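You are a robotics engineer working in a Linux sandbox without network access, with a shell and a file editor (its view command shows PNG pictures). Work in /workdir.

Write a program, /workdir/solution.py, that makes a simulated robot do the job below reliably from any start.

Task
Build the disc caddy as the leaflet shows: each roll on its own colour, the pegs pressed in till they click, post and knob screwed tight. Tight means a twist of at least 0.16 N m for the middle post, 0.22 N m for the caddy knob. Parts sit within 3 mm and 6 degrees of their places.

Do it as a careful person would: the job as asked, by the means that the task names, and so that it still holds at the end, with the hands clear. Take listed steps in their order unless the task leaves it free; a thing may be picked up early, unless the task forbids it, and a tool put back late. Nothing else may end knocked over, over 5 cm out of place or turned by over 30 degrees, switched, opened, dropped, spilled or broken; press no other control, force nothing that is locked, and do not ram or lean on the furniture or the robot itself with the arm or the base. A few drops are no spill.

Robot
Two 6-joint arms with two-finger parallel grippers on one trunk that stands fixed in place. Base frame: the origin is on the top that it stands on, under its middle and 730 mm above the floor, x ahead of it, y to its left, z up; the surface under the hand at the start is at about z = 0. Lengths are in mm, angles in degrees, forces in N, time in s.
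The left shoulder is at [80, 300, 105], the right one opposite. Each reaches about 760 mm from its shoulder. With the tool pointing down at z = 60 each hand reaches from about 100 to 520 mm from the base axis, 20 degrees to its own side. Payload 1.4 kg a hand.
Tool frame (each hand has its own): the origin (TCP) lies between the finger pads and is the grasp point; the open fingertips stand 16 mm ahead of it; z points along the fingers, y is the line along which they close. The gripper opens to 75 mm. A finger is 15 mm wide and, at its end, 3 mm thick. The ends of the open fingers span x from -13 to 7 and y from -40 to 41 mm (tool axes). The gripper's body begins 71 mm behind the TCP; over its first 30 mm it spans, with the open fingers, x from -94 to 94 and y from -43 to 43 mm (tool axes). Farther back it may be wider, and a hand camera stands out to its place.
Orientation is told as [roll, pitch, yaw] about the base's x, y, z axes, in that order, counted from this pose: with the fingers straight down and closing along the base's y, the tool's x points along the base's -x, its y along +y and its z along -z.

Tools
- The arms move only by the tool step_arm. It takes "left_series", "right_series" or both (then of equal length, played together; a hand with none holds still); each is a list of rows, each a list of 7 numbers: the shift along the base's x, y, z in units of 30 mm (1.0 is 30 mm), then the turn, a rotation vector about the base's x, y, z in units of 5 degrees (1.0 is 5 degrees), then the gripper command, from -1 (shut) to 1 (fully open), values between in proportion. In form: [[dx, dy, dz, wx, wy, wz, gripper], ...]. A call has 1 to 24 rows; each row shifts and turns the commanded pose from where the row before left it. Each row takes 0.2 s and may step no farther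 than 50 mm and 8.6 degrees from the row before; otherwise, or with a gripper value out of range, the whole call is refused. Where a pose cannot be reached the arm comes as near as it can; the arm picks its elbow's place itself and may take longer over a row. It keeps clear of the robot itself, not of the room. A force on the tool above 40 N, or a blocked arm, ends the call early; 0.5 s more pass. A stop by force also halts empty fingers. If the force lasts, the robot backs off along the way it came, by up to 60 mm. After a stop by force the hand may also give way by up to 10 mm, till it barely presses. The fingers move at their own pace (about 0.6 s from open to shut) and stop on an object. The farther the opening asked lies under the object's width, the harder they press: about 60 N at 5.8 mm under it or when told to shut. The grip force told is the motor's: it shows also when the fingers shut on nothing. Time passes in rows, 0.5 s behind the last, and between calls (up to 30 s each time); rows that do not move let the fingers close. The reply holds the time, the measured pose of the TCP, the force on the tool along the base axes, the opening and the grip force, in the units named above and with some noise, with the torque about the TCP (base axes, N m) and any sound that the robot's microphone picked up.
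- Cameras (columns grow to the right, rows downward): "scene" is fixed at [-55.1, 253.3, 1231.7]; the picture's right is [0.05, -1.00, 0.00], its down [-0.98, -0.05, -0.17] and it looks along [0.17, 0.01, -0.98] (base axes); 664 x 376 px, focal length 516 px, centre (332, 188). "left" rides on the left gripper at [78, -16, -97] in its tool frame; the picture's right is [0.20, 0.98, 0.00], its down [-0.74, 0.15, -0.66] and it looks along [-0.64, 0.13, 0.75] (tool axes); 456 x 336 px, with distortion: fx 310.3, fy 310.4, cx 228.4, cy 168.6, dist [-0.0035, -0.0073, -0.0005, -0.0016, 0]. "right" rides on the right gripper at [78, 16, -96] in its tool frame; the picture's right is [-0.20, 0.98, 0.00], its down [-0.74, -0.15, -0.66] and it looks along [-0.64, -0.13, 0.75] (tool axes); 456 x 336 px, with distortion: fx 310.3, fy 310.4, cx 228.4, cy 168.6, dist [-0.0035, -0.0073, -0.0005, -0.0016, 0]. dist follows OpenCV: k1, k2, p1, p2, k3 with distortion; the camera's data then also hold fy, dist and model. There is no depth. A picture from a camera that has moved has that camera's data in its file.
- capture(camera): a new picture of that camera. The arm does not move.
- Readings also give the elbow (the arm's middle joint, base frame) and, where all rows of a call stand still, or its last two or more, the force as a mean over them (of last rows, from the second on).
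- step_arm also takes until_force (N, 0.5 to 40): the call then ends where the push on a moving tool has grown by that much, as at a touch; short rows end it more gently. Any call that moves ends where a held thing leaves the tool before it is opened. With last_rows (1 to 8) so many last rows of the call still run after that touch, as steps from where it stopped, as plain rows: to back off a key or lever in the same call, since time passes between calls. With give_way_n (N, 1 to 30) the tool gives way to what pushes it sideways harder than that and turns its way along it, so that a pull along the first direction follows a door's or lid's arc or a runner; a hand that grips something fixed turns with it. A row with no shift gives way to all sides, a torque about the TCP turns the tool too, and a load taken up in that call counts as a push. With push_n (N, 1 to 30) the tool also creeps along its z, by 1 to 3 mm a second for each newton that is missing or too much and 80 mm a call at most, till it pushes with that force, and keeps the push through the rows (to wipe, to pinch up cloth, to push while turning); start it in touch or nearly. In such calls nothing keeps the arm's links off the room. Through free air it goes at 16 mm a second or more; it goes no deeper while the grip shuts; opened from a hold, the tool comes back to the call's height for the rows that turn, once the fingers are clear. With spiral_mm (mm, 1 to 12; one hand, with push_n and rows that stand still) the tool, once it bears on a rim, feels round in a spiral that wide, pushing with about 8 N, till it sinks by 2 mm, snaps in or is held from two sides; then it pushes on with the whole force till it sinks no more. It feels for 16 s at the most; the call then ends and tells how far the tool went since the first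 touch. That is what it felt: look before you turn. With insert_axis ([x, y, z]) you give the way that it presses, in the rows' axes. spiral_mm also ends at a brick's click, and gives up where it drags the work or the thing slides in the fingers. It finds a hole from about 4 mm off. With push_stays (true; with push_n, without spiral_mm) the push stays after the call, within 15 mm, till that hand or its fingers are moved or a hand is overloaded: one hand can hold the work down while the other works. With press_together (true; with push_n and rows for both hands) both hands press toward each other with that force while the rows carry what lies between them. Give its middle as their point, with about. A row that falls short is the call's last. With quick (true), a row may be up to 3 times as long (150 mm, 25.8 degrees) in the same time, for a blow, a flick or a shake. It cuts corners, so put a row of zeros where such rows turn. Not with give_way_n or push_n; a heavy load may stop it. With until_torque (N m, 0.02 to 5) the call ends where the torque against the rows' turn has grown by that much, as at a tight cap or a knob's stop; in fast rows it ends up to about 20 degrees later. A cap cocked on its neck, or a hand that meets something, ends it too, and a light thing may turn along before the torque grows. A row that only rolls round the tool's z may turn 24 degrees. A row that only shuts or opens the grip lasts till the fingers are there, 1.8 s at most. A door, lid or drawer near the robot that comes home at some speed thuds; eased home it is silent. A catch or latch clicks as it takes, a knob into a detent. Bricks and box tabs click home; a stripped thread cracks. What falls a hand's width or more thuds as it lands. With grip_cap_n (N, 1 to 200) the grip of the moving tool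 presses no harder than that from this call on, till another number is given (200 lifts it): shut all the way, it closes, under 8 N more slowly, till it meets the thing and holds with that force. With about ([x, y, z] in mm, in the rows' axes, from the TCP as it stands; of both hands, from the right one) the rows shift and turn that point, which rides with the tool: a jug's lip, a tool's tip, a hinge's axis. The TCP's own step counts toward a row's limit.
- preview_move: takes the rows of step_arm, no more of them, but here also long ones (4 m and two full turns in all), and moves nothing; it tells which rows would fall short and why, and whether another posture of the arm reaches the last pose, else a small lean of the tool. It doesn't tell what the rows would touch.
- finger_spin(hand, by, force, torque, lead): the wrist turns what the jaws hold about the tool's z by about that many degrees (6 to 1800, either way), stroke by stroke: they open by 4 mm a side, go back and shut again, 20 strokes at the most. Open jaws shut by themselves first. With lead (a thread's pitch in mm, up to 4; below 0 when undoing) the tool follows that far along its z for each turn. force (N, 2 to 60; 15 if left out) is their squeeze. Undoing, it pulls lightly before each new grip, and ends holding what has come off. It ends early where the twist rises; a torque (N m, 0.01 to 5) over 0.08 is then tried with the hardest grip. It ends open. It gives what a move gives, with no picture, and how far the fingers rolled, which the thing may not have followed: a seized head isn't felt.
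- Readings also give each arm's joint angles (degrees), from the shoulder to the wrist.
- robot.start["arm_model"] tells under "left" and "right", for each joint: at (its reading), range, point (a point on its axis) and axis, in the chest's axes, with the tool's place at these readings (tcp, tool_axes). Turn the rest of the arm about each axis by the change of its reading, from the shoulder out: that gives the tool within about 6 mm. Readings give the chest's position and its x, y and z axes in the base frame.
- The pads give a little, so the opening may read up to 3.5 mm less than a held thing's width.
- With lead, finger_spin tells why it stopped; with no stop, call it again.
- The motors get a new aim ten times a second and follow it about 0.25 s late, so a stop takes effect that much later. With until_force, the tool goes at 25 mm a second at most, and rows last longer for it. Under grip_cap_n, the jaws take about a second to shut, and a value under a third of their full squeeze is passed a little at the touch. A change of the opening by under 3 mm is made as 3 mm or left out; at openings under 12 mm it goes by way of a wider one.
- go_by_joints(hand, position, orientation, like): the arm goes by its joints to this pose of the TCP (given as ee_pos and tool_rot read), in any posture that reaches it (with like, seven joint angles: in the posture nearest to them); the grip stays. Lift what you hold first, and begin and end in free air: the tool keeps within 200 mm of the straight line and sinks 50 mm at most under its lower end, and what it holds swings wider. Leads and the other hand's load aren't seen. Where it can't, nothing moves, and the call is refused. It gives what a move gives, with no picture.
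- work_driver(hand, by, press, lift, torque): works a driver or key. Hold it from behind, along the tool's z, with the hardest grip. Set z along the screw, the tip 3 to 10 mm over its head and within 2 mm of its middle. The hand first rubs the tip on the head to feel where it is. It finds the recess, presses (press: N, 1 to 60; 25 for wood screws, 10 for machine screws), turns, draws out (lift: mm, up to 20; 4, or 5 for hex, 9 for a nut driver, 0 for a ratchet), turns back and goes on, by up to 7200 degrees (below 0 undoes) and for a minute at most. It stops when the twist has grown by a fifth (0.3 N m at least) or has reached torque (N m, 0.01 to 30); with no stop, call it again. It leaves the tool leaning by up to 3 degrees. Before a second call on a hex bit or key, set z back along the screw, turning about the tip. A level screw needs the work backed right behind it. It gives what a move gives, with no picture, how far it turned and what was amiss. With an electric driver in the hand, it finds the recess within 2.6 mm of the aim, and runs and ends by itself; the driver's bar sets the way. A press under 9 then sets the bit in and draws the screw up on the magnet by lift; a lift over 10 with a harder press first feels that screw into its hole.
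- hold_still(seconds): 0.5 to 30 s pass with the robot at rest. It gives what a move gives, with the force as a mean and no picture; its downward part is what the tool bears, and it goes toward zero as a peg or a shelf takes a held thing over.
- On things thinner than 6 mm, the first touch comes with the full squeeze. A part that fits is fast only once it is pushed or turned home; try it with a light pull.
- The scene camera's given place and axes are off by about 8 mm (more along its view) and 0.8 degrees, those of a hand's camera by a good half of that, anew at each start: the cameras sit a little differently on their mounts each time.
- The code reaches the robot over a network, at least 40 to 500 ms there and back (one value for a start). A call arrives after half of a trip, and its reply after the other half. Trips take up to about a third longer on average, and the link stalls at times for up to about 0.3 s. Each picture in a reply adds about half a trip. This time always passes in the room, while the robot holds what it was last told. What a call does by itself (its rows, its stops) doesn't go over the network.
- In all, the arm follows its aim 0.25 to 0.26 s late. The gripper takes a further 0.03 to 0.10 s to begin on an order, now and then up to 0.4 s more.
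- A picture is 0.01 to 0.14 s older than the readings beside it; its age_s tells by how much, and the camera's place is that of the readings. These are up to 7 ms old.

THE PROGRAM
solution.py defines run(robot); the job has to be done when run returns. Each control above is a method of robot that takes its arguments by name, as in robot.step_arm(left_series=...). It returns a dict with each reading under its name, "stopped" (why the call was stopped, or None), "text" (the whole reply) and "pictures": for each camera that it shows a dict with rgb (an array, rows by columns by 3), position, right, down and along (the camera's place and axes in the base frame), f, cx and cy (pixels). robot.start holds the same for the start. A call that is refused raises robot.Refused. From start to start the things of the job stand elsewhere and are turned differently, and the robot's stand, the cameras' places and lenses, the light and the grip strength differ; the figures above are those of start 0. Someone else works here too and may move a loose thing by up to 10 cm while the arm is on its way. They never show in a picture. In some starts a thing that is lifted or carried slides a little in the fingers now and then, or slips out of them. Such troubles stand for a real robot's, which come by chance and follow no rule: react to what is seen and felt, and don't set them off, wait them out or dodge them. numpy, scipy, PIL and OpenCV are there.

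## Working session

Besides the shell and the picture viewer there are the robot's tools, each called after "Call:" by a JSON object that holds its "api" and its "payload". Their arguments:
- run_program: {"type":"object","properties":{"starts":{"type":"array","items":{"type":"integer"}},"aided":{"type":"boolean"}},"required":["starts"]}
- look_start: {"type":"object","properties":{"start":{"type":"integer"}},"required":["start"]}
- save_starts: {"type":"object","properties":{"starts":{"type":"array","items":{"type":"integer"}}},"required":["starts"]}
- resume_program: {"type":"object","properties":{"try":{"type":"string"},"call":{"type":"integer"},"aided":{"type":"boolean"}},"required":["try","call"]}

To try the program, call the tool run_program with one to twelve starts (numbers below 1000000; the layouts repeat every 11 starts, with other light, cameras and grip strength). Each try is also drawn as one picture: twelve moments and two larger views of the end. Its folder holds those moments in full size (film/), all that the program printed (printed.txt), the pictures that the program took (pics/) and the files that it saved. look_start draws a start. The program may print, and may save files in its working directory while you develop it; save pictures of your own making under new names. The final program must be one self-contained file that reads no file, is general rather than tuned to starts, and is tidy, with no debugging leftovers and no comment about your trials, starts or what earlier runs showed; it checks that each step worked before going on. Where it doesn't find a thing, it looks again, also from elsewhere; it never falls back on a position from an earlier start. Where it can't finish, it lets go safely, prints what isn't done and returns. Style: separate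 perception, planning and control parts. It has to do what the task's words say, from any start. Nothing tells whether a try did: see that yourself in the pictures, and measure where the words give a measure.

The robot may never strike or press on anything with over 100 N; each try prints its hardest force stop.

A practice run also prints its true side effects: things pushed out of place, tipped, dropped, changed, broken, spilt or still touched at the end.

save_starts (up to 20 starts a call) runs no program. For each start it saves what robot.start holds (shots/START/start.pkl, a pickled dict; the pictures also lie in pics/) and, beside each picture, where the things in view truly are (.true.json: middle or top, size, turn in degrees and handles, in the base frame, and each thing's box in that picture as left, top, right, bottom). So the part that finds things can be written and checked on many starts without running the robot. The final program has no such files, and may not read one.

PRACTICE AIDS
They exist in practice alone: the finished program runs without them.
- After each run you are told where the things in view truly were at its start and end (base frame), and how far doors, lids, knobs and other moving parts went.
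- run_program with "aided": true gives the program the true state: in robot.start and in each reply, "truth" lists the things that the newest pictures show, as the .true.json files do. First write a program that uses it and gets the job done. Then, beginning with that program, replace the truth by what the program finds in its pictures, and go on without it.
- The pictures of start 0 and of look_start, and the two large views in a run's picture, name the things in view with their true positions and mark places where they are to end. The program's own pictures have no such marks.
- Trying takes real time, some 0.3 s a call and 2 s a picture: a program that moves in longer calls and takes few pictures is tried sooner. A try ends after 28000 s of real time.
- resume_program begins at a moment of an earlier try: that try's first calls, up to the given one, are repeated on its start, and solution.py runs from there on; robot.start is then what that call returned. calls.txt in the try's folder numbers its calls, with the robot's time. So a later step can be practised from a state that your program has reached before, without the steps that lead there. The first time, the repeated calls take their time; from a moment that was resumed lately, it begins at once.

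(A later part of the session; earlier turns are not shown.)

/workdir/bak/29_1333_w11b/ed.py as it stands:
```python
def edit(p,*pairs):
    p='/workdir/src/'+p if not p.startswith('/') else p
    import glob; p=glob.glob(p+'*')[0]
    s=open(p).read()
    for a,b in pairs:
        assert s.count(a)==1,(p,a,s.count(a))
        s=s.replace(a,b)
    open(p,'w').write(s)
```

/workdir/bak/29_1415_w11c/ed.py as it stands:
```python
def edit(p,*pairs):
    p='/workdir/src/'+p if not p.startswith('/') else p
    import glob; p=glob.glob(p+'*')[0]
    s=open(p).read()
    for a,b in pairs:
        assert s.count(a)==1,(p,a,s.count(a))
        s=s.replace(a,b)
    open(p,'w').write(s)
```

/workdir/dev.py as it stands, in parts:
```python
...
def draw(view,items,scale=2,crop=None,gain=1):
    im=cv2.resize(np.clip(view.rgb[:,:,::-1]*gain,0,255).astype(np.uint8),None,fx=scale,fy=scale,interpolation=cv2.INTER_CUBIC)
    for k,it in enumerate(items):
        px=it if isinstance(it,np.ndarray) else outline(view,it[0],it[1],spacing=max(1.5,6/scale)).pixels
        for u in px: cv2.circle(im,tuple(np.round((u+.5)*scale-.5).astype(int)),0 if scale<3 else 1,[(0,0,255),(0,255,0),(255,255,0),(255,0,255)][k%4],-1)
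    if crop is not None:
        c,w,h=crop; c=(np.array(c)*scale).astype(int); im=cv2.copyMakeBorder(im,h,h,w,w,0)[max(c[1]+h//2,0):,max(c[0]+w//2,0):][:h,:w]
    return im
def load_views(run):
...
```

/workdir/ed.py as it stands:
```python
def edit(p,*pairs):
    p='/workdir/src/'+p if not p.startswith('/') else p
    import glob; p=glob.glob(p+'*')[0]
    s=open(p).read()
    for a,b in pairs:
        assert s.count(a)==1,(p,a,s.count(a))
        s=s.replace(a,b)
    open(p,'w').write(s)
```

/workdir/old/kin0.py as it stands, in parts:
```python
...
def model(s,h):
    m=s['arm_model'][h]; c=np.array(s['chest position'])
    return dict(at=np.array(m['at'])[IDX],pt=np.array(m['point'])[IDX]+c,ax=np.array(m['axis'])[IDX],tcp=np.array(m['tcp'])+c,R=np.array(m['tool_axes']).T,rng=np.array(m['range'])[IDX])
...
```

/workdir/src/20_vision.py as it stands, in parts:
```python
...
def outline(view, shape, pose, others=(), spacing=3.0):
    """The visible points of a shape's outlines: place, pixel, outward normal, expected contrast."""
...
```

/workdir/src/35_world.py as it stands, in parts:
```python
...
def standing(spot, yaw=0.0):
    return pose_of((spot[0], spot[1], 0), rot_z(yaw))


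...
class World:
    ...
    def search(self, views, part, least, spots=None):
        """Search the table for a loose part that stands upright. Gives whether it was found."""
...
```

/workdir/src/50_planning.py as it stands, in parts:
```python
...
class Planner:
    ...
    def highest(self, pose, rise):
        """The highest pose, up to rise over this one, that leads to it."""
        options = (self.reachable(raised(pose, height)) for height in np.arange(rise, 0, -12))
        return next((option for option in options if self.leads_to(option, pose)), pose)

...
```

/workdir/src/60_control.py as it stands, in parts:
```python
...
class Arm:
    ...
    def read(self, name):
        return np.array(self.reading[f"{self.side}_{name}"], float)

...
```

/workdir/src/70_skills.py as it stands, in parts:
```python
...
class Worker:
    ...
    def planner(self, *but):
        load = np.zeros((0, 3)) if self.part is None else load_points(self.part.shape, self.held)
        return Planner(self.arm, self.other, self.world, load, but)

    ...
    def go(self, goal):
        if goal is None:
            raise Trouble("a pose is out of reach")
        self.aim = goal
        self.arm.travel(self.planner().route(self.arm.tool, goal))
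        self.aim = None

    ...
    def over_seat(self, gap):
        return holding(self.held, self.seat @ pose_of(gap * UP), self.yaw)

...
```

```bash
cd /workdir && cat src/80_job.py src/60_control.py
```

```text
# ======================================================================================
# The job
# ======================================================================================

ATTEMPTS = 8


class Job:
    """The leaflet's steps. The arm nearer to the base builds; the other hands it what it cannot reach."""

    def __init__(self, robot):
        self.robot = robot
        self.world = World(View(robot.start["pictures"]["scene"]))
        left, right = Arm(robot, "left"), Arm(robot, "right")
        self.builder, self.helper = Worker(left, right, self.world), Worker(right, left, self.world)

    def build(self):
        self.persist(self.survey)
        for step in self.world.steps:
            while parts := [part for part in step if not part.mounted]:
                part = self.choose(parts)
                note("=====", part.kind.name)  # DEV
                self.persist(self.mount, part)
                checkpoint(self, str(sum(part.mounted for part in self.world.parts)))  # DEV

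    def choose(self, parts):
        """Of the parts of one step, one that can be taken straight to its seat, those hemmed in by the room first.

        Any peg may go into any socket."""
        known = [part for part in parts if part.pose is not None]
        known.sort(key=lambda part: self.world.room.clearance(part.position[None]))
        for part, place in itertools.product(known, parts):
            if part.kind is place.kind and len(parts) > 1:
                seat = carry(self.world.base.pose, place.seat)
                if self.builder.planner(part).best_grip(part, seat) is not None:
                    part.seat, place.seat = place.seat, part.seat
                    return part
        return parts[0]

    @contextlib.contextmanager
    def tolerating_trouble(self):
        try:
            yield
        except (Trouble, self.robot.Refused) as trouble:
            print(f"Trouble: {trouble}")
            note("TROUBLE", trouble)  # DEV

    def persist(self, step, *arguments):
        """Do a step; after trouble, back off and try again."""
        for attempt in range(ATTEMPTS):
            with self.tolerating_trouble():
                for worker in (self.helper, self.builder) if attempt else ():
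                    worker.back_off()
                return step(*arguments)
        raise Trouble("giving up after too many attempts at one step")

    def survey(self):
        """Find the base, calibrate the nearer arm on it, and find the parts."""
        for _ in range(2):
            self.helper.park()
            views = self.builder.scan(10)
            base, score = max((search_base([view]) for view in views), key=lambda found: found[1])
            note("base", base[:3, 3], score)  # DEV
            reach = [length(base[:3, 3] - worker.arm.model.foot) for worker in (self.builder, self.helper)]
            if score > FOUND and reach[0] < reach[1] + 30:
                close_views = self.builder.calibrate(base[:3, 3])
                return self.world.take_in(self.builder.arm.revise(views) + close_views[::3])
            self.builder, self.helper = self.helper, self.builder
        raise Trouble("the base is not found")

    def call_helper(self):
        self.builder.park()
        if not self.helper.arm.calibrated:
            self.helper.calibrate(self.world.base.position)

    def find(self, part):
        """Look for a part round where it was last seen, then all over the table with each arm."""
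        world, views = self.world, []
        if part.last_seen is not None:
            views = self.builder.scan(3, spots_round(part.last_seen, NEIGHBOURHOOD, 30))
            if world.search_again(views, part, SURE, part.last_seen):
                return
        views += self.builder.scan(10)
        if (world.search_again(views, part, SURE) or part.kind is not PEG and world.search_fallen(views, part)
                or world.search_again(views, part, FOUND)):
            return
        self.call_helper()
        views = self.helper.scan(8)
        self.helper.park()
        if not world.search_again(views, part, FOUND):
            raise Trouble(f"the {part.kind.name} is not found")

    def find_base(self):
        views = self.builder.scan(3, spots_round(self.world.base.position, NEIGHBOURHOOD, 30))
        if not self.world.search_base_again(views):
            raise Trouble("the base is not found")

    def relay(self, part, seat):
        """Stand a part where the builder can take it to its seat."""
        kind, builder = part.kind, self.builder.planner(part)
        for worker in (self.builder, self.helper):
            if worker is self.helper:
                self.call_helper()
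            planner = worker.planner(part)
            for spot in planner.free_spots(part, builder.model.foot)[:25]:
                grip = planner.best_grip(part, spot)
                if grip is not None and builder.best_grip(replace(part, pose=pose_of(spot)), seat) is not None:
                    worker.pick(part, grip)
                    worker.put_down(spot)
                    return worker.park() if worker is self.helper else None
        self.world.room.allow_closer()
        raise Trouble(f"the {kind.name} is out of reach")

    def make_room(self, part):
        """If a fallen part cannot be stood up from where it lies, lay it in a better place."""
        planner = self.builder.planner(part)
        spots = planner.free_spots(part, planner.model.foot)[:25]
        plan = all(planner.best_grip(part, spot) is None for spot in spots) and planner.turning_round(part, spots)
        if plan:
            grip, pose, tool = plan
            self.builder.pick(part, grip)
            self.builder.lay_down(tool)
            part.pose = pose

    def set_aside(self, worker):
        """Stand the part in a hand on the table."""
        planner, part = worker.planner(), worker.part
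        spots = (spot for spot in planner.free_spots(part, self.builder.arm.model.foot)
                 if planner.giving(part.kind, worker.held, spot)[0] > 0)
        spot = next(spots, None)
        if spot is None:
            raise Trouble(f"there is no room to put the {part.kind.name} down")
        worker.put_down(spot)

    def fetch(self, part):
        """Get a part into the builder's hand."""
        seat = carry(self.world.base.pose, part.seat)
        if part.pose is None:
            self.find(part)
        if part.lying:
            self.make_room(part)
        grip = None if part.lying else self.builder.planner(part).best_grip(part, seat)
        if grip is None:
            self.relay(part, seat)
            grip = self.builder.planner(part).best_grip(part, seat)
        if grip is None:
            raise Trouble(f"the {part.kind.name} cannot be taken")
        self.builder.pick(part, grip)

    def mount(self, part):
        builder = self.builder
        if self.helper.part is not None:
            self.set_aside(self.helper)
            self.helper.park()
        if self.world.base_in_doubt:
            self.find_base()
        if builder.part is not None and builder.awkward:
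            self.set_aside(builder)
        if builder.part is None and not part.threaded:
            self.fetch(part)
        if part.kind is PEG:
            builder.press_in()
        elif not part.kind.tight:
            builder.set_in()
        else:
            if not part.threaded:
                builder.start_thread()
            builder.screw_tight(part)

    def clear_hand(self, worker):
        """Put down what a hand still holds, upright if that can be done, and take the hand away."""
        with self.tolerating_trouble():
            worker.back_off()
            if worker.part is not None:
                self.set_aside(worker)
        if worker.part is not None:
            for spot in worker.planner().free_spots(worker.part, worker.arm.model.foot)[:ATTEMPTS]:
                with self.tolerating_trouble():
                    worker.lay_down(tool_pose(spot + 20 * UP, worker.arm.model.bearing(spot)))
                    break
        with self.tolerating_trouble():
            worker.park()


def run(robot):
    job = Job(robot)
    job = resumed(robot, job)  # DEV
    try:
        with job.tolerating_trouble():
            job.build()
    finally:
        for worker in (job.builder, job.helper):
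            job.clear_hand(worker)
    left = [part.kind.name for step in job.world.steps for part in step if not part.mounted]
    print("Not done: " + ", ".join(left) if left else "The caddy is built.")
# ======================================================================================
# Control
# ======================================================================================

ROW_UNITS = np.array([30, 30, 30, 5, 5, 5])


def jaw_value(opening):
    return float(np.clip(2 * opening / FULL_OPENING - 1, -1, 1))


class Trouble(Exception):
    """A step did not go as planned."""


class Arm:
    """One arm, moved in terms of where its tool truly is."""

    FRICTION_BAND = np.array([0.22, 0.33, 0.28, 0.28, 0.24, 0.3])
    STIFFNESS = np.radians([80, 80, 80, 10, 10, 10])

    def __init__(self, robot, side):
        self.robot, self.side, self.reading = robot, side, robot.start
        self.chain = Chain(side)
        first = View(robot.start["pictures"][side])
        self.model = ArmModel(self.chain, find_mount(first, inverse(self.read_pose) @ first.pose, self.opening))
        self.lens = self.masked(first, 0.0)
        self.calibrated = self.clicked = False
        self.cast = np.zeros(3)
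        self.jaw = 1.0
        self.lead = np.zeros(6)
        self.command = self.read_pose

    def read(self, name):
        return np.array(self.reading[f"{self.side}_{name}"], float)

    @property
    def read_pose(self):
        rotation = Rotation.from_euler("xyz", self.read("tool_rot"), degrees=True).as_matrix()
        return pose_of(self.read("ee_pos"), rotation @ TOOL_DOWN)

    @property
    def angles(self):
        return self.chain.inverse(self.read_pose)

    @property
    def tool(self):
        return self.model.tool(self.angles)

    @property
    def opening(self):
        return float(self.read("opening"))

    @property
    def hindered(self):
        """Whether the last call was cut short, or a link touched something."""
        return bool(self.reading["stopped"]) or "leant on" in self.reading["text"]

    @property
    def strain(self):
        """How far the commanded pose lies beyond the measured one."""
        return difference(self.command, self.read_pose)

    def masked(self, view, opening):
        view = view.seen_from(self.model.mount)
        view.hide(corners.reshape(8, 3) for corners in hand_sections(opening, HAND_BOXES[:1]))
        return view

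    def look(self):
        view = self.masked(View(self.robot.capture(camera=self.side)["pictures"][self.side]), self.opening)
        view.angles, view.cast = self.angles, self.cast
        view.pose = self.model.camera(view.angles)
        return view

    def revise(self, views):
        """Bring earlier views up to date with the model."""
        for view in views:
            view.pose, view.cast = self.model.camera(view.angles), self.cast
        return views

    def allows(self, tools, opening):
        """Whether the robot's guard against meeting itself lets the tool have these poses."""
        via = shifted(tools[0], polar(120, self.model.bearing(tools[0][:3, 3])))
        angles = [self.model.angles(tool) for tool in tools]
        if any(q is None for q in angles):
            return False
        poses = [self.command, via, *map(self.chain.forward, angles)]
        rows = [[*(difference(after, before) / ROW_UNITS).tolist(), jaw_value(opening)]
                for before, after in zip(poses, poses[1:])]
        text = self.robot.preview_move(**{f"{self.side}_series": rows})["text"]
        short = re.search(r"fall short: row ([\d, ]+)", text)
        return short is None or short[1].strip() == "1" or "would meet" not in text

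    def send(self, steps, **options):
        """Play steps (shift in mm, turn in degrees). Gives the reason for an early end, or None."""
        for first in range(0, len(steps), 24):
            batch = np.array(steps[first:first + 24], float)
            rows = [[*row, self.jaw] for row in (batch / ROW_UNITS).tolist()]
            self.reading = self.robot.step_arm(**{f"{self.side}_series": rows}, **options)
            self.clicked |= any(sound in str(self.reading.get("heard")) for sound in ("snap", "click"))
            rebased = self.reading["stopped"] or "out of reach" in self.reading["text"]
            self.command = self.read_pose if rebased else functools.reduce(nudged, batch, self.command)
            if self.reading["stopped"]:
                break
        return self.reading["stopped"]

    def follow(self, path, pace=40.0, rest=0, **options):
        """Go through joint readings at up to pace mm a row, each joint's aim leading by its friction band."""
        if any(q is None for q in path):
            raise Trouble("a pose is out of reach")
        path = np.array([self.angles, *path])
        aims, lead = [path[0] + self.lead], self.lead
        for before, after in zip(path, path[1:]):
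            lead = np.clip(lead + 0.7 * (after - before), -self.FRICTION_BAND, self.FRICTION_BAND)
            aims.append(after + lead)
        poses = [self.chain.forward(q) for q in aims]
        steps = [difference(after, before) for before, after in zip(poses, poses[1:])]
        run = np.cumsum([0] + [max(length(step[:3]) / pace, length(step[3:]) / min(pace / 2, 8)) + 1e-6
                               for step in steps])
        for count in itertools.count(1):
            speeds = np.minimum(1, np.minimum(np.arange(1, count + 1) / 2, np.arange(count, 0, -1) / 2.5))
            if speeds.sum() >= run[-1]:
                break
        stops = np.r_[0, np.cumsum(speeds)] * run[-1] / speeds.sum()
        poses = [self.chain.forward(q) for q in np.array([np.interp(stops, run, q) for q in np.array(aims).T]).T]
        steps = [difference(after, before) for before, after in zip(poses, poses[1:])]
        stopped = self.send(steps + [np.zeros(6)] * rest, **options)
        self.lead = np.clip(aims[-1] - self.angles, -self.FRICTION_BAND, self.FRICTION_BAND)
        return stopped

    def glide(self, goal, pace=25.0, **options):
        """Go straight to a pose."""
        return self.follow(straight_path(self.model, self.tool, goal), pace, **options)

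    def settle(self, goal, point=(0, 0, 0), tolerance=0.6, tries=8):
        """Correct the pose until a point of the tool is within tolerance across. Gives what is left."""
        slack = self.strain
        for attempt in range(tries + 1):
            miss = carry(goal, point) - carry(self.tool, point)
            turned = length(difference(goal, self.tool)[3:])
            note('  settle', miss, round(turned, 2))  # DEV
            if attempt == tries or length(miss[:2]) < tolerance and abs(miss[2]) < tolerance + 0.7 and turned < 0.8:
                return length(miss[:2])
            if self.glide(goal) or attempt > 0 and self.read("ft_force")[2] > 16 and miss[2] < -3:
                if not self.reading["stopped"]:
                    self.ease(slack)
                raise Trouble("the hand is held back")

    def press(self, point, forces):
        """Push straight down at a point of the tool, harder and harder, until a click is heard or the tool gives way.

        Each joint's aim leads by as much as it yields under that force, so the tool keeps its place and its lean."""
        q = self.angles
        start, points, axes = self.chain.frames(q)
        yields = (np.cross(carry(start, point) - points, -UP / 1000) * axes).sum(1) / self.STIFFNESS
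        aims = [self.chain.forward(q + force * yields) for force in (0, *forces)]
        for before, after in zip(aims, aims[1:]):
            stopped = self.send([difference(after, before) / 2] * 2 + [np.zeros(6)])
            moved = difference(self.read_pose, start)
            note("press", moved, self.read("ft_force"), self.clicked)  # DEV
            if self.clicked or stopped or length(moved[:2]) > 4 or moved[2] < -6.5:
                break

    def ease(self, slack):
        """Take back a push: go back to the strain that the arm had in free air."""
        step = slack - self.strain
        count = int(max(length(step[:3]) / 10, length(step[3:]) / 4)) + 1
        self.send([step / count] * count)

    def travel(self, legs):
        if legs is None:
            raise Trouble("no clear way to a pose")
        for leg in filter(None, legs):
            if leg[-1] is not None and abs(leg[-1] - self.angles).max() < 0.7:
                continue
            stopped = self.follow(leg, rest=1)
            if stopped or length(difference(self.model.tool(leg[-1]), self.tool)[:3]) > 25:
                raise Trouble(f"stopped on the way: {stopped or 'out of reach'}")

    def holds_something(self):
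        """Shut the jaws, and tell whether anything is between them."""
        self.jaw = -1.0
        for _ in range(3):
            if not self.send([np.zeros(6)] * 8):
                break
        return self.opening > 4

    def set_jaws(self, opening, **options):
        self.jaw = jaw_value(opening)
        self.send([np.zeros(6)], **options)
```

```bash
cd /workdir && cat > t88.py <<'EOF'
exec(open('dev.py').read())
start,LOG,V=load_views('060_start96')
print(sorted(V))
for e in LOG:
    if e['kind'] not in('capture','view') : pass
print(set(e['kind'] for e in LOG))
base=standing((281.86,156.28),0)
ims=[]
for k in (21,22,27,59):
    ims.append(draw(V[k],[],scale=1.5))
cv2.imwrite('tmp/a.png',np.vstack([np.hstack(ims[:2]),np.hstack(ims[2:])]))
EOF
python3 t88.py; sed -n 1,400p src/50_planning.py
```

```text
[1, 2, 3, 4, 5, 6, 7, 8, 9, 10, 11, 12, 13, 14, 15, 16, 17, 18, 19, 20, 21, 22, 23, 24, 25, 26, 27, 28, 29, 30, 31, 32, 33, 34, 35, 36, 37, 38, 39, 40, 41, 42, 43, 44, 45, 46, 47, 48, 49, 50, 51, 52, 53, 54, 55, 56, 57, 58, 59, 60]
{'step_arm', 'view', 'preview_move', 'fit', 'capture'}
# ======================================================================================
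# Planning
# ======================================================================================

KIT_REACH = 600.0
BETWEEN_ARMS, SELF_GUARD = 65.0, 65.0
ROOM_TO_TAKE, ROOM_TO_LET_GO, AMPLE = 16.0, 8.0, 25.0
# Grips on a lying part, told by the pitch that the fingers would have if the part stood
RIGHTING_PITCHES, CARRYING_PITCHES = (70, 60, -50, -60, 50, -43, -70), (90, -90, 75, -75, 105, -105)


def at_height(pose, height):
    return raised(pose, height - pose[2, 3])


def distance_from_link(points, start, end):
    along = np.clip((points - start) @ (end - start) / length(end - start) ** 2, 0, 1)[:, None]
    return np.linalg.norm(points - start - along * (end - start), axis=1).min()


def distance_from_cylinder(points, x, y, radius, top):
    """The least distance of some points from an upright cylinder; below 0 inside it."""
    side, over = np.hypot(points[:, 0] - x, points[:, 1] - y) - radius, points[:, 2] - top
    gaps = np.sqrt(np.maximum(side, 0) ** 2 + np.maximum(over, 0) ** 2) + np.minimum(np.maximum(side, over), 0)
    return gaps.min(initial=np.inf)


def load_points(shape, held):
    """Points round a held shape, in the tool's axes."""
    return carry(held, [(x, y, z) + polar(radius, angle) for x, y, radius, *heights in shape.bulk
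                        for z in heights for angle in np.arange(0, 360, min(45, 600 / radius))])


def grip_of(kind, pitch):
    """The pose in the tool's axes of an upright part that has the pads on its axis."""
    pose = tool_pose(kind.grip_height * UP, 0, pitch)
    return inverse(shifted(pose, -pose[:3, :3] @ PAD))


def holding(held, foot, yaw):
    """The tool, facing as nearly as it can along yaw, that has a part at the pose foot and at held in its own axes."""
    across = foot[:3, :3].T @ polar(1, yaw + 90)
    return foot @ pose_of(rotation=rot_z(heading(across) - heading(held[1]))) @ inverse(held)


def squared(held):
    """A part's pose in the tool's axes once the pads have centred it."""
    axis = unit(held[:3, 2] * [1, 0, 1])
    return pose_of(held[:3, 3] * [1, 0, 1], np.c_[np.cross([0, 1, 0], axis), [0, 1, 0], axis])


def joint_path(*stations):
    path = []
    for start, goal in zip(stations, stations[1:]):
        path += list(np.linspace(start, goal, int(abs(goal - start).max() / 3) + 2)[1:])
    return path


def straight_path(model, start, goal):
    """Joint readings along the straight line between two tool poses."""
    step = difference(goal, start)
    count = int(max(length(step[:3]) / 15, length(step[3:]) / 5)) + 1
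    return [model.angles(nudged(start, step * (k + 1) / count)) for k in range(count)]


def turning_path(model, start, centre, angle):
    """Joint readings for a turn about the vertical through centre."""
    angles = np.linspace(0, angle, int(abs(angle) / 4) + 2)[1:]
    return [model.angles(swung(start, centre, rot_z(part))) for part in angles]


class Planner:
    """Plans for one arm and its load among what is known, leaving out the things in but."""

    def __init__(self, arm, other, world, load, but):
        self.model, self.allows, self.world, self.but = arm.model, arm.allows, world, but
        self.hand = np.vstack([hand_points(round(arm.opening), 12), load])
        things = world.cylinders(*but)
        self.floor = max(POST.height, *things[:, 3], 0) + 15
        self.other_upper_arm = other.model.links(other.angles)[:2]
        other_arm = np.linspace(other.model.foot, carry(other.tool, (-110, 0, -160)), 5)
        self.cylinders = np.vstack([things, ROBOT_CYLINDERS, [(x, y, 60, 900) for x, y, _ in other_arm]])

    def clearance(self, pose, points):
        """How far points in the tool's axes stay from the things, the room and the robot itself."""
        points, q = carry(pose, points), self.model.angles(pose)
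        if q is None:
            return -99.0
        shoulder, elbow, wrist = self.model.links(q)
        own = distance_from_link(points, shoulder, elbow) - UPPER_ARM_RADIUS
        points = np.vstack([points, carry(wrist, WRIST_MOTOR)])
        other = distance_from_link(points, *self.other_upper_arm) - UPPER_ARM_RADIUS - BETWEEN_ARMS
        least = min(own, other, self.world.room.clearance(points), AMPLE)
        low, high = points.min(0) - AMPLE, points.max(0) + AMPLE
        outside = np.maximum(low[:2] - self.cylinders[:, :2], self.cylinders[:, :2] - high[:2]).max(1)
        for x, y, radius, top in self.cylinders[(outside < self.cylinders[:, 2]) & (self.cylinders[:, 3] > low[2])]:
            least = min(least, distance_from_cylinder(points[points[:, 2] < top + AMPLE], x, y, radius, top))
        return float(least)

    def permitted(self, pose, rise, depth, opening):
        """Whether the robot's own guard lets the tool go from rise above a pose to depth below it."""
        closer = shifted(pose, -polar(3, self.model.bearing(pose[:3, 3])))
        points = carry(raised(closer, -depth), hand_points(FULL_OPENING))
        if all(distance_from_cylinder(points, *fixed) > SELF_GUARD for fixed in ROBOT_CYLINDERS if fixed[3] > 50):
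            return True
        return self.allows([raised(closer, rise), raised(closer, -depth)], opening)

    def reachable(self, pose, margin=4.0):
        """The pose, tipped outward and untwisted about the tool's point as the wrist needs; None if out of reach."""
        axis = polar(1, self.model.bearing(pose[:3, 3]) - 90)
        for tilt in np.arange(0, 56, 1.5):
            tipped = pose_of(pose[:3, 3], turn(axis * tilt) @ pose[:3, :3])
            q = self.model.angles(tipped)
            excess = 0 if q is None else abs(q[5]) - JOINT_RANGE[5, 1] + margin
            if excess > 0:
                untwist = math.copysign(1.3 * excess + 0.5, q[5] * self.model.chain.sign)
                tipped = tipped @ pose_of(rotation=rot_z(untwist))
                q = self.model.angles(tipped)
            if joint_margin(q) >= margin:
                return tipped
        return None

    def above(self, pose):
        """The lowest reachable pose over this one at which hand and load are above all things."""
        for _ in range(12):
            tipped = self.reachable(pose)
            lack = 0 if tipped is None else self.floor - carry(tipped, self.hand)[:, 2].min()
            if lack < 1:
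                break
            pose = raised(pose, lack + 1)
        return tipped

    def leads_to(self, over, pose):
        """Whether a higher pose is clear and needs little tipping."""
        return over is not None and length(difference(over, pose)[3:]) < 33 and self.clearance(over, self.hand) > 1

    def highest(self, pose, rise):
        """The highest pose, up to rise over this one, that leads to it."""
        options = (self.reachable(raised(pose, height)) for height in np.arange(rise, 0, -12))
        return next((option for option in options if self.leads_to(option, pose)), pose)

    def gate(self, pose):
        """The pose over this one that is above all things, or else as high as the arm gets there."""
        over = self.above(pose)
        return over if self.leads_to(over, pose) else self.highest(pose, 150)

    def upright_path(self, pose, start, goal):
        """Joint readings on the vertical through a pose from one height of the tool to another."""
        heights = np.linspace(start, goal, int(abs(goal - start) / 12) + 2)[1:]
        poses = [self.reachable(at_height(pose, height), 2.0) for height in heights]
        return [None if pose is None else self.model.angles(pose) for pose in poses]

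    def crossing(self, first, last):
        """A short path of joint readings between two high poses that keeps well clear, else the clearest, or None.

        Near a tight end it is enough to draw away from what is close."""
        ground, model = self.model.foot * [1, 1, 0], self.model
        stations = [model.angles(first), model.angles(last)]
        ends = [(first, self.clearance(first, self.hand) - 1), (last, max(self.clearance(last, self.hand) - 1, 0))]

        def room_at(pose):
            clearance = self.clearance(pose, self.hand)
            leaving = any(clearance > least + length((pose - end)[:3, 3]) / 10 for end, least in ends)
            return AMPLE if leaving else clearance

        @functools.cache
        def room(one, other):
            return min(room_at(model.tool(q)) for q in joint_path(stations[one], stations[other])[::2])

        if room(0, 1) > 12:
            return joint_path(*stations)
        vias = [self.above(tool_pose(ground + polar(reach, bearing) + self.floor * UP, bearing))
                for bearing in range(-90, 91, 20) for reach in (210, 290)]
        stations += [model.angles(via) for via in vias if via is not None]
        chains = [(0, *stops, 1) for count in range(3)
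                  for stops in itertools.permutations(range(2, len(stations)), count)]
        chains.sort(key=lambda chain: sum(length((stations[i] - stations[k]) * [2, 1, 1, 0.5, 0.5, 0.3]) + 10
                                          for i, k in zip(chain, chain[1:])))
        for wanted in (12, 6, 1):
            for chain in chains:
                if all(room(*edge) > wanted for edge in zip(chain, chain[1:])):
                    return joint_path(*(stations[k] for k in chain))
        return None

    def route(self, start, goal):
        """Three legs of joint readings: up from start, across above the things, and down to goal. Or None."""
        first, last = self.gate(start), self.gate(goal)
        across = self.crossing(first, last)
        if across is None:
            return None
        return (self.upright_path(start, start[2, 3], first[2, 3]) if first[2, 3] > start[2, 3] + 1 else [], across,
                self.upright_path(goal, last[2, 3], goal[2, 3]) if last[2, 3] > goal[2, 3] + 1 else [])

    def overhead(self, spot, yaw, pitch, margin=25.0):
        """A pose with the fingers above all things at a spot, or None if it is too close to anything."""
        pose = self.reachable(tool_pose((spot[0], spot[1], self.floor + margin), yaw, pitch))
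        clear = pose is not None and self.clearance(pose, hand_points(FULL_OPENING)) > margin - 10
        return pose if clear else None

    def viewing_pose(self, lens, part, yaw):
        """A pose above all things, facing along yaw if it can, from which the camera sees a part past the fingers."""
        view, hand = copy.copy(lens), hand_points(FULL_OPENING)
        for swing, distance in itertools.product((0, -35, 35, -70, 70, -110, 110, 180), range(0, 200, 15)):
            pose = self.above(tool_pose(part.position - polar(distance, yaw + swing), yaw + swing))
            if pose is not None:
                view.pose = pose @ self.model.mount
                pixels = view.project(carry(part.pose, np.outer(np.linspace(0, part.kind.height, 4), UP)))
                framed = pixels[:, 1].min() > 50 and abs(pixels - view.centre).max() < 150
                if framed and view.shows(pixels).all() and self.clearance(pose, hand) > 8:
                    return pose
        return None

    def parking_pose(self):
        """High up, and swung outward as far as the room allows."""
        foot, sign = self.model.foot, self.model.chain.sign
        poses = [self.reachable(tool_pose(foot + polar(190, sign * bearing) + 160 * UP, sign * bearing, 20))
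                 for bearing in range(45, -30, -5)]
        return next((pose for pose in poses if self.clearance(pose, hand_points(FULL_OPENING)) > 20), poses[-1])

    def survey_poses(self, lens, count, spots=None):
        """Poses from which the hand's camera sees the spots, or the table round this arm, from two sides."""
        foot, room = self.model.foot, self.world.room
        middle = foot if self.world.base.pose is None else self.world.base.position
        if spots is None:
            spots = table_spots((50, room.right), (520, room.left - 40), 30)
            spots = spots[self.world.free(spots, *self.world.things())]
            spots = spots[np.maximum(spans(spots, foot), spans(spots, middle)) < KIT_REACH]
        options, view = [], copy.copy(lens)
        stances = [(190, 0), (190, 14), (260, 14)]
        for bearing, yaw, (reach, pitch) in itertools.product(range(-90, 91, 15), range(-100, 101, 50), stances):
            pose = self.overhead(foot + polar(reach, bearing), bearing + yaw, pitch)
            if pose is not None and length((pose[:3, 3] - middle)[:2]) < KIT_REACH:
                view.pose = pose @ self.model.mount
                ends = [spots, spots + 70 * UP]
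                seen = np.all([view.shows(view.project(points), 20) for points in ends], axis=0)
                distance = np.linalg.norm(spots - view.eye, axis=1)
                options.append((pose, seen * np.clip(1.6 - distance / 560, 0, 1)))
        chosen, need = [], np.ones(len(spots))
        while options and len(chosen) < count:
            pose, gain = options.pop(int(np.argmax([gain @ need for _, gain in options])))
            chosen.append(pose)
            need *= 1 - 0.8 * gain
        return sorted(chosen, key=lambda pose: self.model.bearing(pose[:3, 3]))

    def calibration_poses(self, centre, count):
        """Poses as unlike as can be, from which the camera sees the whole base between the open fingers."""
        model, bearing, options = self.model, self.model.bearing(centre), []
        for yaw, distance, pitch in itertools.product(range(-90, 91, 15), range(50, 351, 25), (0, 15, 30)):
            spot = centre - polar(distance, bearing + yaw)
            pose = self.overhead(spot, bearing + yaw, pitch) if spot[0] < centre[0] + 20 else None
            if pose is not None:
                x, y, depth = carry(inverse(pose @ model.mount), centre + BASE_TOP * UP)
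                if abs(x / depth) < 0.25 and -0.3 < y / depth < -0.05:
                    options.append((model.angles(pose), pose, depth))
        options = [option for option in options if option[2] < min(depth for *_, depth in options) + 110]
        chosen = [min(options, key=lambda option: abs(option[0][5]) + option[2])] if options else []
        while 0 < len(chosen) < count:
            chosen.append(max(options, key=lambda option: min(
                length((option[0] - other[0]) * [1, 1, 1, 1, 1, 0.4]) for other in chosen)))
        return [pose for _, pose, _ in sorted(chosen, key=lambda option: option[0][5])]

    def grasp_merit(self, kind, held, place, yaw, rise, room, rival=-99.0):
        """How good it is to hold a part so at a place and to move it straight up by rise; below 0 by what it lacks.

        The reckoning ends early where it cannot beat the merit of a rival."""
        pose, foot, hand = holding(held, place, yaw), place[:3, 3], hand_points(kind.grip_width + room, 5)
        margin = min(self.model.margin(raised(pose, height)) for height in (0, rise)) - 2.5
        if margin < 0:
            return margin - 2
        failed = any(length(step[:2]) < 40 and length(step[3:]) < 20
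                     for step in (difference(pose, setback) for setback in self.world.setbacks))
        merit = 25 + min(margin, 6) - abs(yaw - self.model.bearing(foot)) / 30 - 15 * failed
        if merit + 12 <= rival:
            return merit
        clearance, over_table = self.clearance(pose, hand) - 2, carry(pose, hand)[:, 2].min() - 1.5
        if min(clearance, over_table) < 0:
            return min(clearance, over_table)
        merit += min(clearance, 12)
        if merit <= rival:
            return merit
        eye, middle = carry(pose, self.model.mount[:3, 3]), carry(place, np.outer([0.05, 0.3, 0.6], kind.height * UP))
        near = [thing for thing in self.world.things(*self.but) if length(thing.position - foot) < 220]
        return merit - 4 * np.mean(np.any([thing.shape.blocks(thing.pose, middle, eye, 3) for thing in near], axis=0))

    def best_yaw(self, kind, held, place, rise, room, depth=4.0):
        """The merit and the yaw of the best way to hold a part at a place."""
        yaws = [self.model.bearing(place[:3, 3]) + twist for twist in sorted(range(-130, 131, 5), key=abs)]
        yaws = [yaw for yaw in yaws if abs(polar(1, yaw + 90) @ place[:3, 2]) < 0.05]
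        while True:
            best = (-99.0, 0.0)
            for yaw in yaws:
                best = max(best, (self.grasp_merit(kind, held, place, yaw, rise, room, best[0]), yaw))
            if best[0] < -2 or self.permitted(holding(held, place, best[1]), rise, depth, kind.grip_width + room):
                return best
            yaws.remove(best[1])

    def taking(self, part, held):
        return self.best_yaw(part.kind, held, part.pose, 15, ROOM_TO_TAKE)

    def giving(self, kind, held, foot):
        if foot[2] < 1:
            return self.best_yaw(kind, held, pose_of(foot), 15, ROOM_TO_LET_GO)
        return self.best_yaw(kind, held, pose_of(foot), kind.entry + 5, ROOM_TO_LET_GO, 18 if kind is PEG else 4)

    def widest_stroke(self, kind, held, foot):
        """The first and the last yaw of the widest clockwise turn that the hand can give a part."""
        def free(yaw):
            return (self.grasp_merit(kind, held, pose_of(foot), yaw, 2, ROOM_TO_TAKE) > 0
                    and self.permitted(holding(held, pose_of(foot), yaw), 2, 2, kind.grip_width + ROOM_TO_TAKE))

        yaws = self.model.bearing(foot) + np.arange(105, -106, -7.5)
        runs = [list(run) for good, run in itertools.groupby(yaws, free) if good]
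        return max(((run[0], run[-1]) for run in runs), key=lambda ends: ends[0] - ends[1], default=(0, 0))

    def best_strokes(self, kind, foot):
        """The grip with which a part is best screwed down, and the first and the last yaw of its strokes."""
        options = [(pitch, *self.widest_stroke(kind, grip_of(kind, pitch), foot)) for pitch in kind.pitches]
        pitch, first, last = max(options, key=lambda option: (option[1] - option[2]) * (1 - option[0] / 60))
        return grip_of(kind, pitch), first, last

    def best_grip(self, part, goal):
        """The grip with which a part is best taken and stood upright at goal, or None."""
        kind, best, rank = part.kind, None, 0.0
        for k, pitch in enumerate(RIGHTING_PITCHES if part.lying else kind.pitches):
            grip = grip_of(kind, pitch)
            merit = self.taking(part, grip)[0]
            if merit - 1.5 * k > rank:
                merit = min(merit, self.giving(kind, grip, goal)[0])
            if merit - 1.5 * k > rank:
                best, rank = grip, merit - 1.5 * k
        note("grip", kind.name, None if best is None else round(math.degrees(math.asin(-best[0, 2]))), round(rank))  # DEV
        return best

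    def turning_round(self, part, spots):
        """How to lay a fallen part where it can be stood up: the grip, its new pose and the tool's. Or None."""
        kind = part.kind
        merits = {pitch: self.taking(part, grip_of(kind, pitch))[0] for pitch in CARRYING_PITCHES}
        least = max(min(max(merits.values()) - 1, 0), -4)
        grips = [grip_of(kind, pitch) for pitch, merit in merits.items() if merit > least]
        for spot, angle in itertools.product(spots, range(0, 360, 30)):
            laid = replace(part, pose=shifted(kind.resting(polar(1, angle)), spot))
            if not self.world.ground(laid.cylinders, kind.radius + 12, part).any():
                for grip in grips:
                    merit, yaw = self.taking(laid, grip)
                    if merit > 0 and self.best_grip(laid, spot) is not None:
                        return grip, laid.pose, holding(grip, raised(laid.pose, -2), yaw)
        return None

    def free_spots(self, part, taker):
        """Places among the kit's own things with room for a part, those handy for this arm and one at taker first."""
        spots = self.world.kit_area(20.0)
        things = np.vstack([self.world.cylinders(part), ROBOT_CYLINDERS])
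        room = (spans(spots[:, None], things) - things[:, 2]).min(1) - part.kind.radius
        strain = np.max([abs(spans(spots, foot) - 330) for foot in (self.model.foot, taker)], 0)
        cost = strain - 4 * np.minimum(room, 40)
        return [spots[k] for k in np.argsort(cost) if room[k] > 15]
```

View /workdir/tmp/a.png

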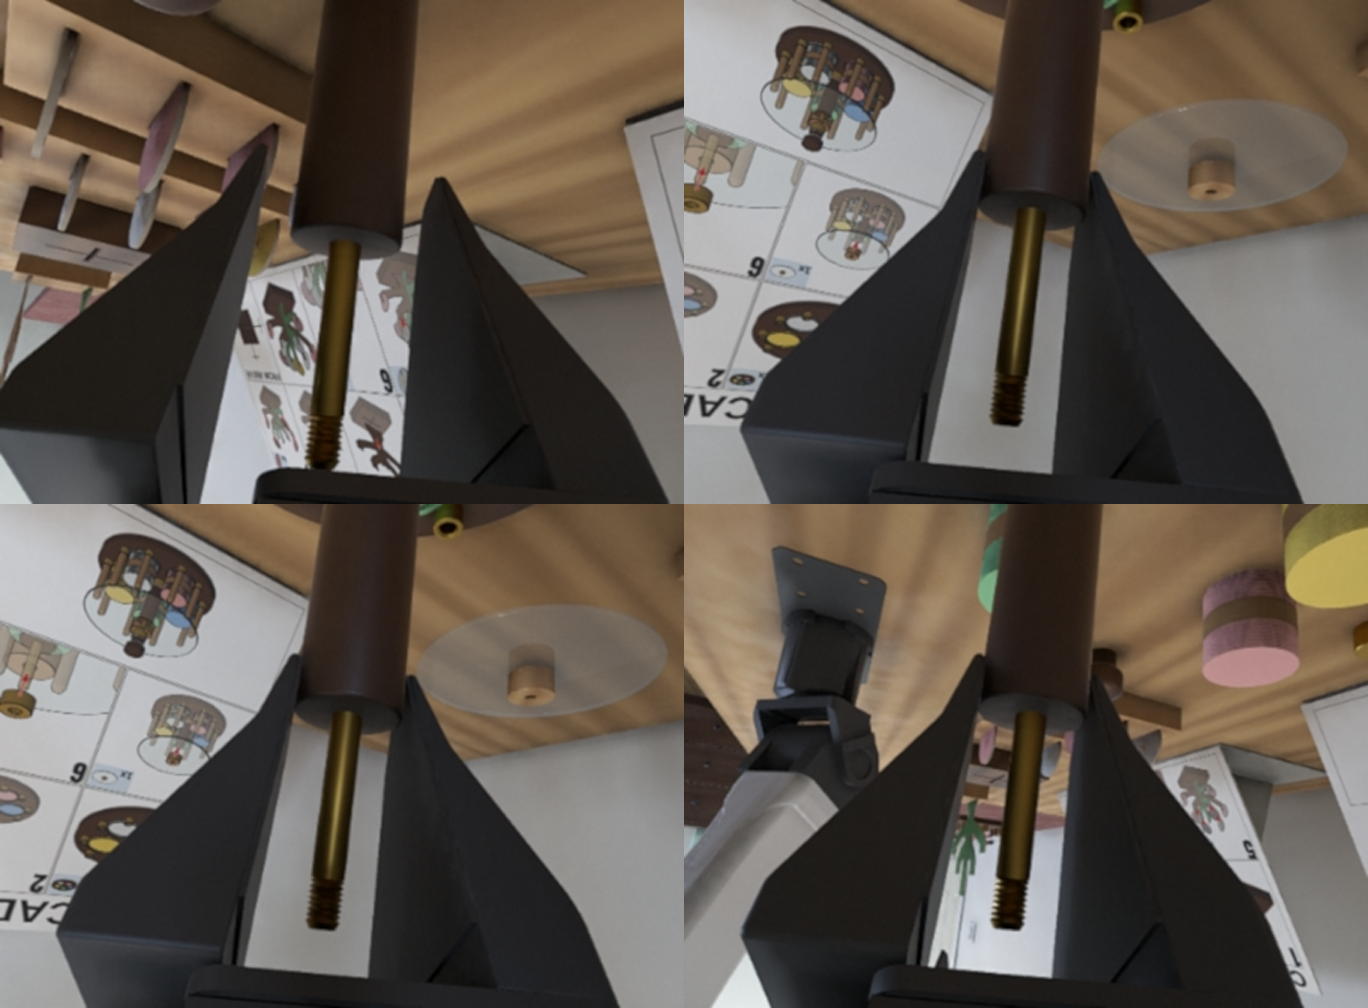

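```bash
cd /workdir && cat > t89.py <<'EOF'
import glob,re,collections,numpy as np
S=collections.defaultdict(list)
for f in sorted(glob.glob('runs/04[4-8]_*/notes.txt')+glob.glob('runs/059_*/notes.txt')+glob.glob('runs/060_*/notes.txt')):
    kind=None;pitch=None;n=0;cur=None
    for l in open(f):
        m=re.search(r'\] grip (.*) (-?\d+|None) (-?\d+)$',l)
        if m: kind=m[1].split()[-1]; 
        if m and m[2]!='None': pitch=int(m[2])
        m=re.search(r'\] bring (.*) (-?\d+) twist',l)
        if m: cur=[]; S[(m[1].split()[-1],pitch)].append((f.split('/')[1],cur))
        m=re.search(r'\] base \[.*\] ([\d.]+) (\d+)$',l)
        if m and cur is not None and len(cur)<2: cur.append((float(m[1]),int(m[2])))
for k in sorted(S):
    a=[(c[0][1],r) for r,c in S[k] if c]; b=[(c[1][1],r) for r,c in S[k] if len(c)>1]
    s=[c[0][0] for r,c in S[k] if c]
    print(k,len(a),'first min',min(a),'med',np.median([x for x,_ in a]),'second min',min(b) if b else None,'med',np.median([x for x,_ in b]) if b else None,'supp min',min(s))
EOF
python3 t89.py
```

```text
('collar', 20) 63 first min (357, '048_start82') med 430.0 second min (489, '044_start46') med 643.0 supp min 0.75
('collar', 28) 6 first min (197, '046_start64') med 236.0 second min (478, '044_start42') med 508.0 supp min 0.77
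('knob', 20) 64 first min (189, '048_start82') med 306.0 second min (440, '044_start46') med 538.0 supp min 0.72
('knob', 24) 5 first min (180, '059_start85') med 223.0 second min (443, '044_start41') med 502.0 supp min 0.84
('lid', 20) 69 first min (171, '048_start83') med 315.0 second min (366, '045_start57') med 475.0 supp min 0.76
('peg', 0) 678 first min (185, '045_start55') med 716.5 second min (250, '044_start46') med 722.0 supp min 0.63
('peg', 8) 13 first min (145, '044_start42') med 309.0 second min (304, '044_start42') med 448.0 supp min 0.69
('post', 0) 6 first min (389, '044_start44') med 406.0 second min (465, '060_start99') med 468.5 supp min 0.83
('post', 8) 9 first min (300, '044_start46') med 330.0 second min (372, '044_start46') med 415.0 supp min 0.77
('post', 16) 31 first min (223, '059_start91') med 274.0 second min (324, '059_start92') med 390.0 supp min 0.77
('post', 24) 12 first min (168, '048_start78') med 181.5 second min (306, '060_start100') med 341.5 supp min 0.71
('post', 32) 20 first min (28, '060_start96') med 68.0 second min (209, '045_start60') med 232.0 supp min 0.65
('roll', -24) 3 first min (668, '059_start79') med 684.0 second min (776, '045_start57') med 787.0 supp min 0.81
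('roll', 0) 35 first min (307, '044_start40') med 491.0 second min (330, '059_start92') med 485.0 supp min 0.6
('roll', 8) 285 first min (171, '059_start91') med 352.0 second min (144, '048_start82') med 386.0 supp min 0.55
('roll', 32) 14 first min (395, '046_start64') med 472.5 second min (466, '045_start53') med 533.5 supp min 0.7
('roll', 40) 12 first min (192, '044_start42') med 420.0 second min (344, '044_start42') med 568.0 supp min 0.71
```

```bash
cd /workdir && cat > e5.py <<'EOF'
from ed import edit
edit('50',('''    def gate(self, pose):''','''    def lookout(self, lens, pose):
        """A pose somewhat over this one, low enough for the camera to have much of the base in its picture."""
        view = copy.copy(lens)
        for rise in (38, 26, 14):
            over = self.highest(pose, rise)
            view.pose = over @ self.model.mount
            if len(outline(view, self.world.caddy_shape, self.world.base.pose).points) > 200:
                break
        return over

    def gate(self, pose):'''))
edit('70',('self.go(planner.highest(self.over_seat(kind.entry + 7), 38))','self.go(planner.lookout(self.arm.lens, self.over_seat(kind.entry + 7)))'))
EOF
python3 e5.py && ./mk.sh && cat mk.sh final.sh sm.sh && grep -n "twists" runs/060_start101/notes.txt runs/060_start97/notes.txt | cut -c1-300
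```

```text
#!/bin/bash
# usage: mk.sh [RUN CK CALL] [extra.py] -> solution.py with the development log
cd /workdir; cat src/*.py $4 devlog.py > solution.py
if [ -n "$1" ]; then echo "RESUME = ('$1', '$2', $3)" >> solution.py; else echo "RESUME = None" >> solution.py; fi
python -m py_compile solution.py
#!/bin/bash
# builds the tidy solution.py (no development log)
cd /workdir; cat src/*.py | grep -v '# DEV$' > solution.py
python - <<'P'
import ast,re
s=open('/workdir/solution.py').read(); t=ast.parse(s)
names=set()
for n in ast.walk(t):
    if isinstance(n,(ast.FunctionDef,ast.ClassDef)): names.add(n.name)
    elif isinstance(n,ast.Name) and isinstance(n.ctx,ast.Store): names.add(n.id)
    elif isinstance(n,ast.Attribute) and isinstance(n.ctx,ast.Store): names.add(n.attr)
    elif isinstance(n,ast.arg): names.add(n.arg)
    elif isinstance(n,ast.alias): names.add((n.asname or n.name).split('.')[0])
print('used once:',sorted(n for n in names if len(re.findall(r'\b'+n+r'\b',s))<2))
print('lines',s.count('\n'),'longest',max(map(len,s.split('\n'))),'over 120:',sum(len(l)>120 for l in s.split('\n')), 'dev words:',re.findall(r'\bnote\(|checkpoint|resumed|DEV',s))
P
#!/bin/bash
# sm.sh RUNPREFIX : one line per try
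for d in runs/$1_start*; do f=$d/notes.txt; echo "${d#runs/} snaps $(grep -c -E "! step_arm.*(snap|click)" $f) rims $(grep -c ' rim ' $f) cal $(grep -c calibrated $f) picks $(grep -c '] opening' $f) tw $(grep twists $f | sed 's/.* \([0-9.]*\) *\]$/\1/' | tr '\n' ' ') z $(grep 'seated post' $f | tail -1 | sed 's/.*post \[//' | awk '{print $3}') $(grep 'seated knob' $f | tail -1 | sed 's/.*knob \[//' | awk '{print $3}') $(grep -E '  ! ' $f | grep -c -E 'leant|crack|thud') $(grep -E 'TROUBLE' $f | cut -c1-60| tr '\n' ' ')"; done
runs/060_start101/notes.txt:83:[153 p28 t299] twists [0.31 0.32 0.32 0.32 0.53]
runs/060_start101/notes.txt:833:[927 p145 t1342] twists [0.19 0.3  0.31 0.34 0.38 0.42 0.5 ]
runs/060_start97/notes.txt:146:[209 p43 t414] twists [0.24 0.28 0.32 0.36 0.4 ]
runs/060_start97/notes.txt:970:[1035 p159 t1596] twists [0.24 0.23 0.31 0.33 0.36 0.4  0.46]
```

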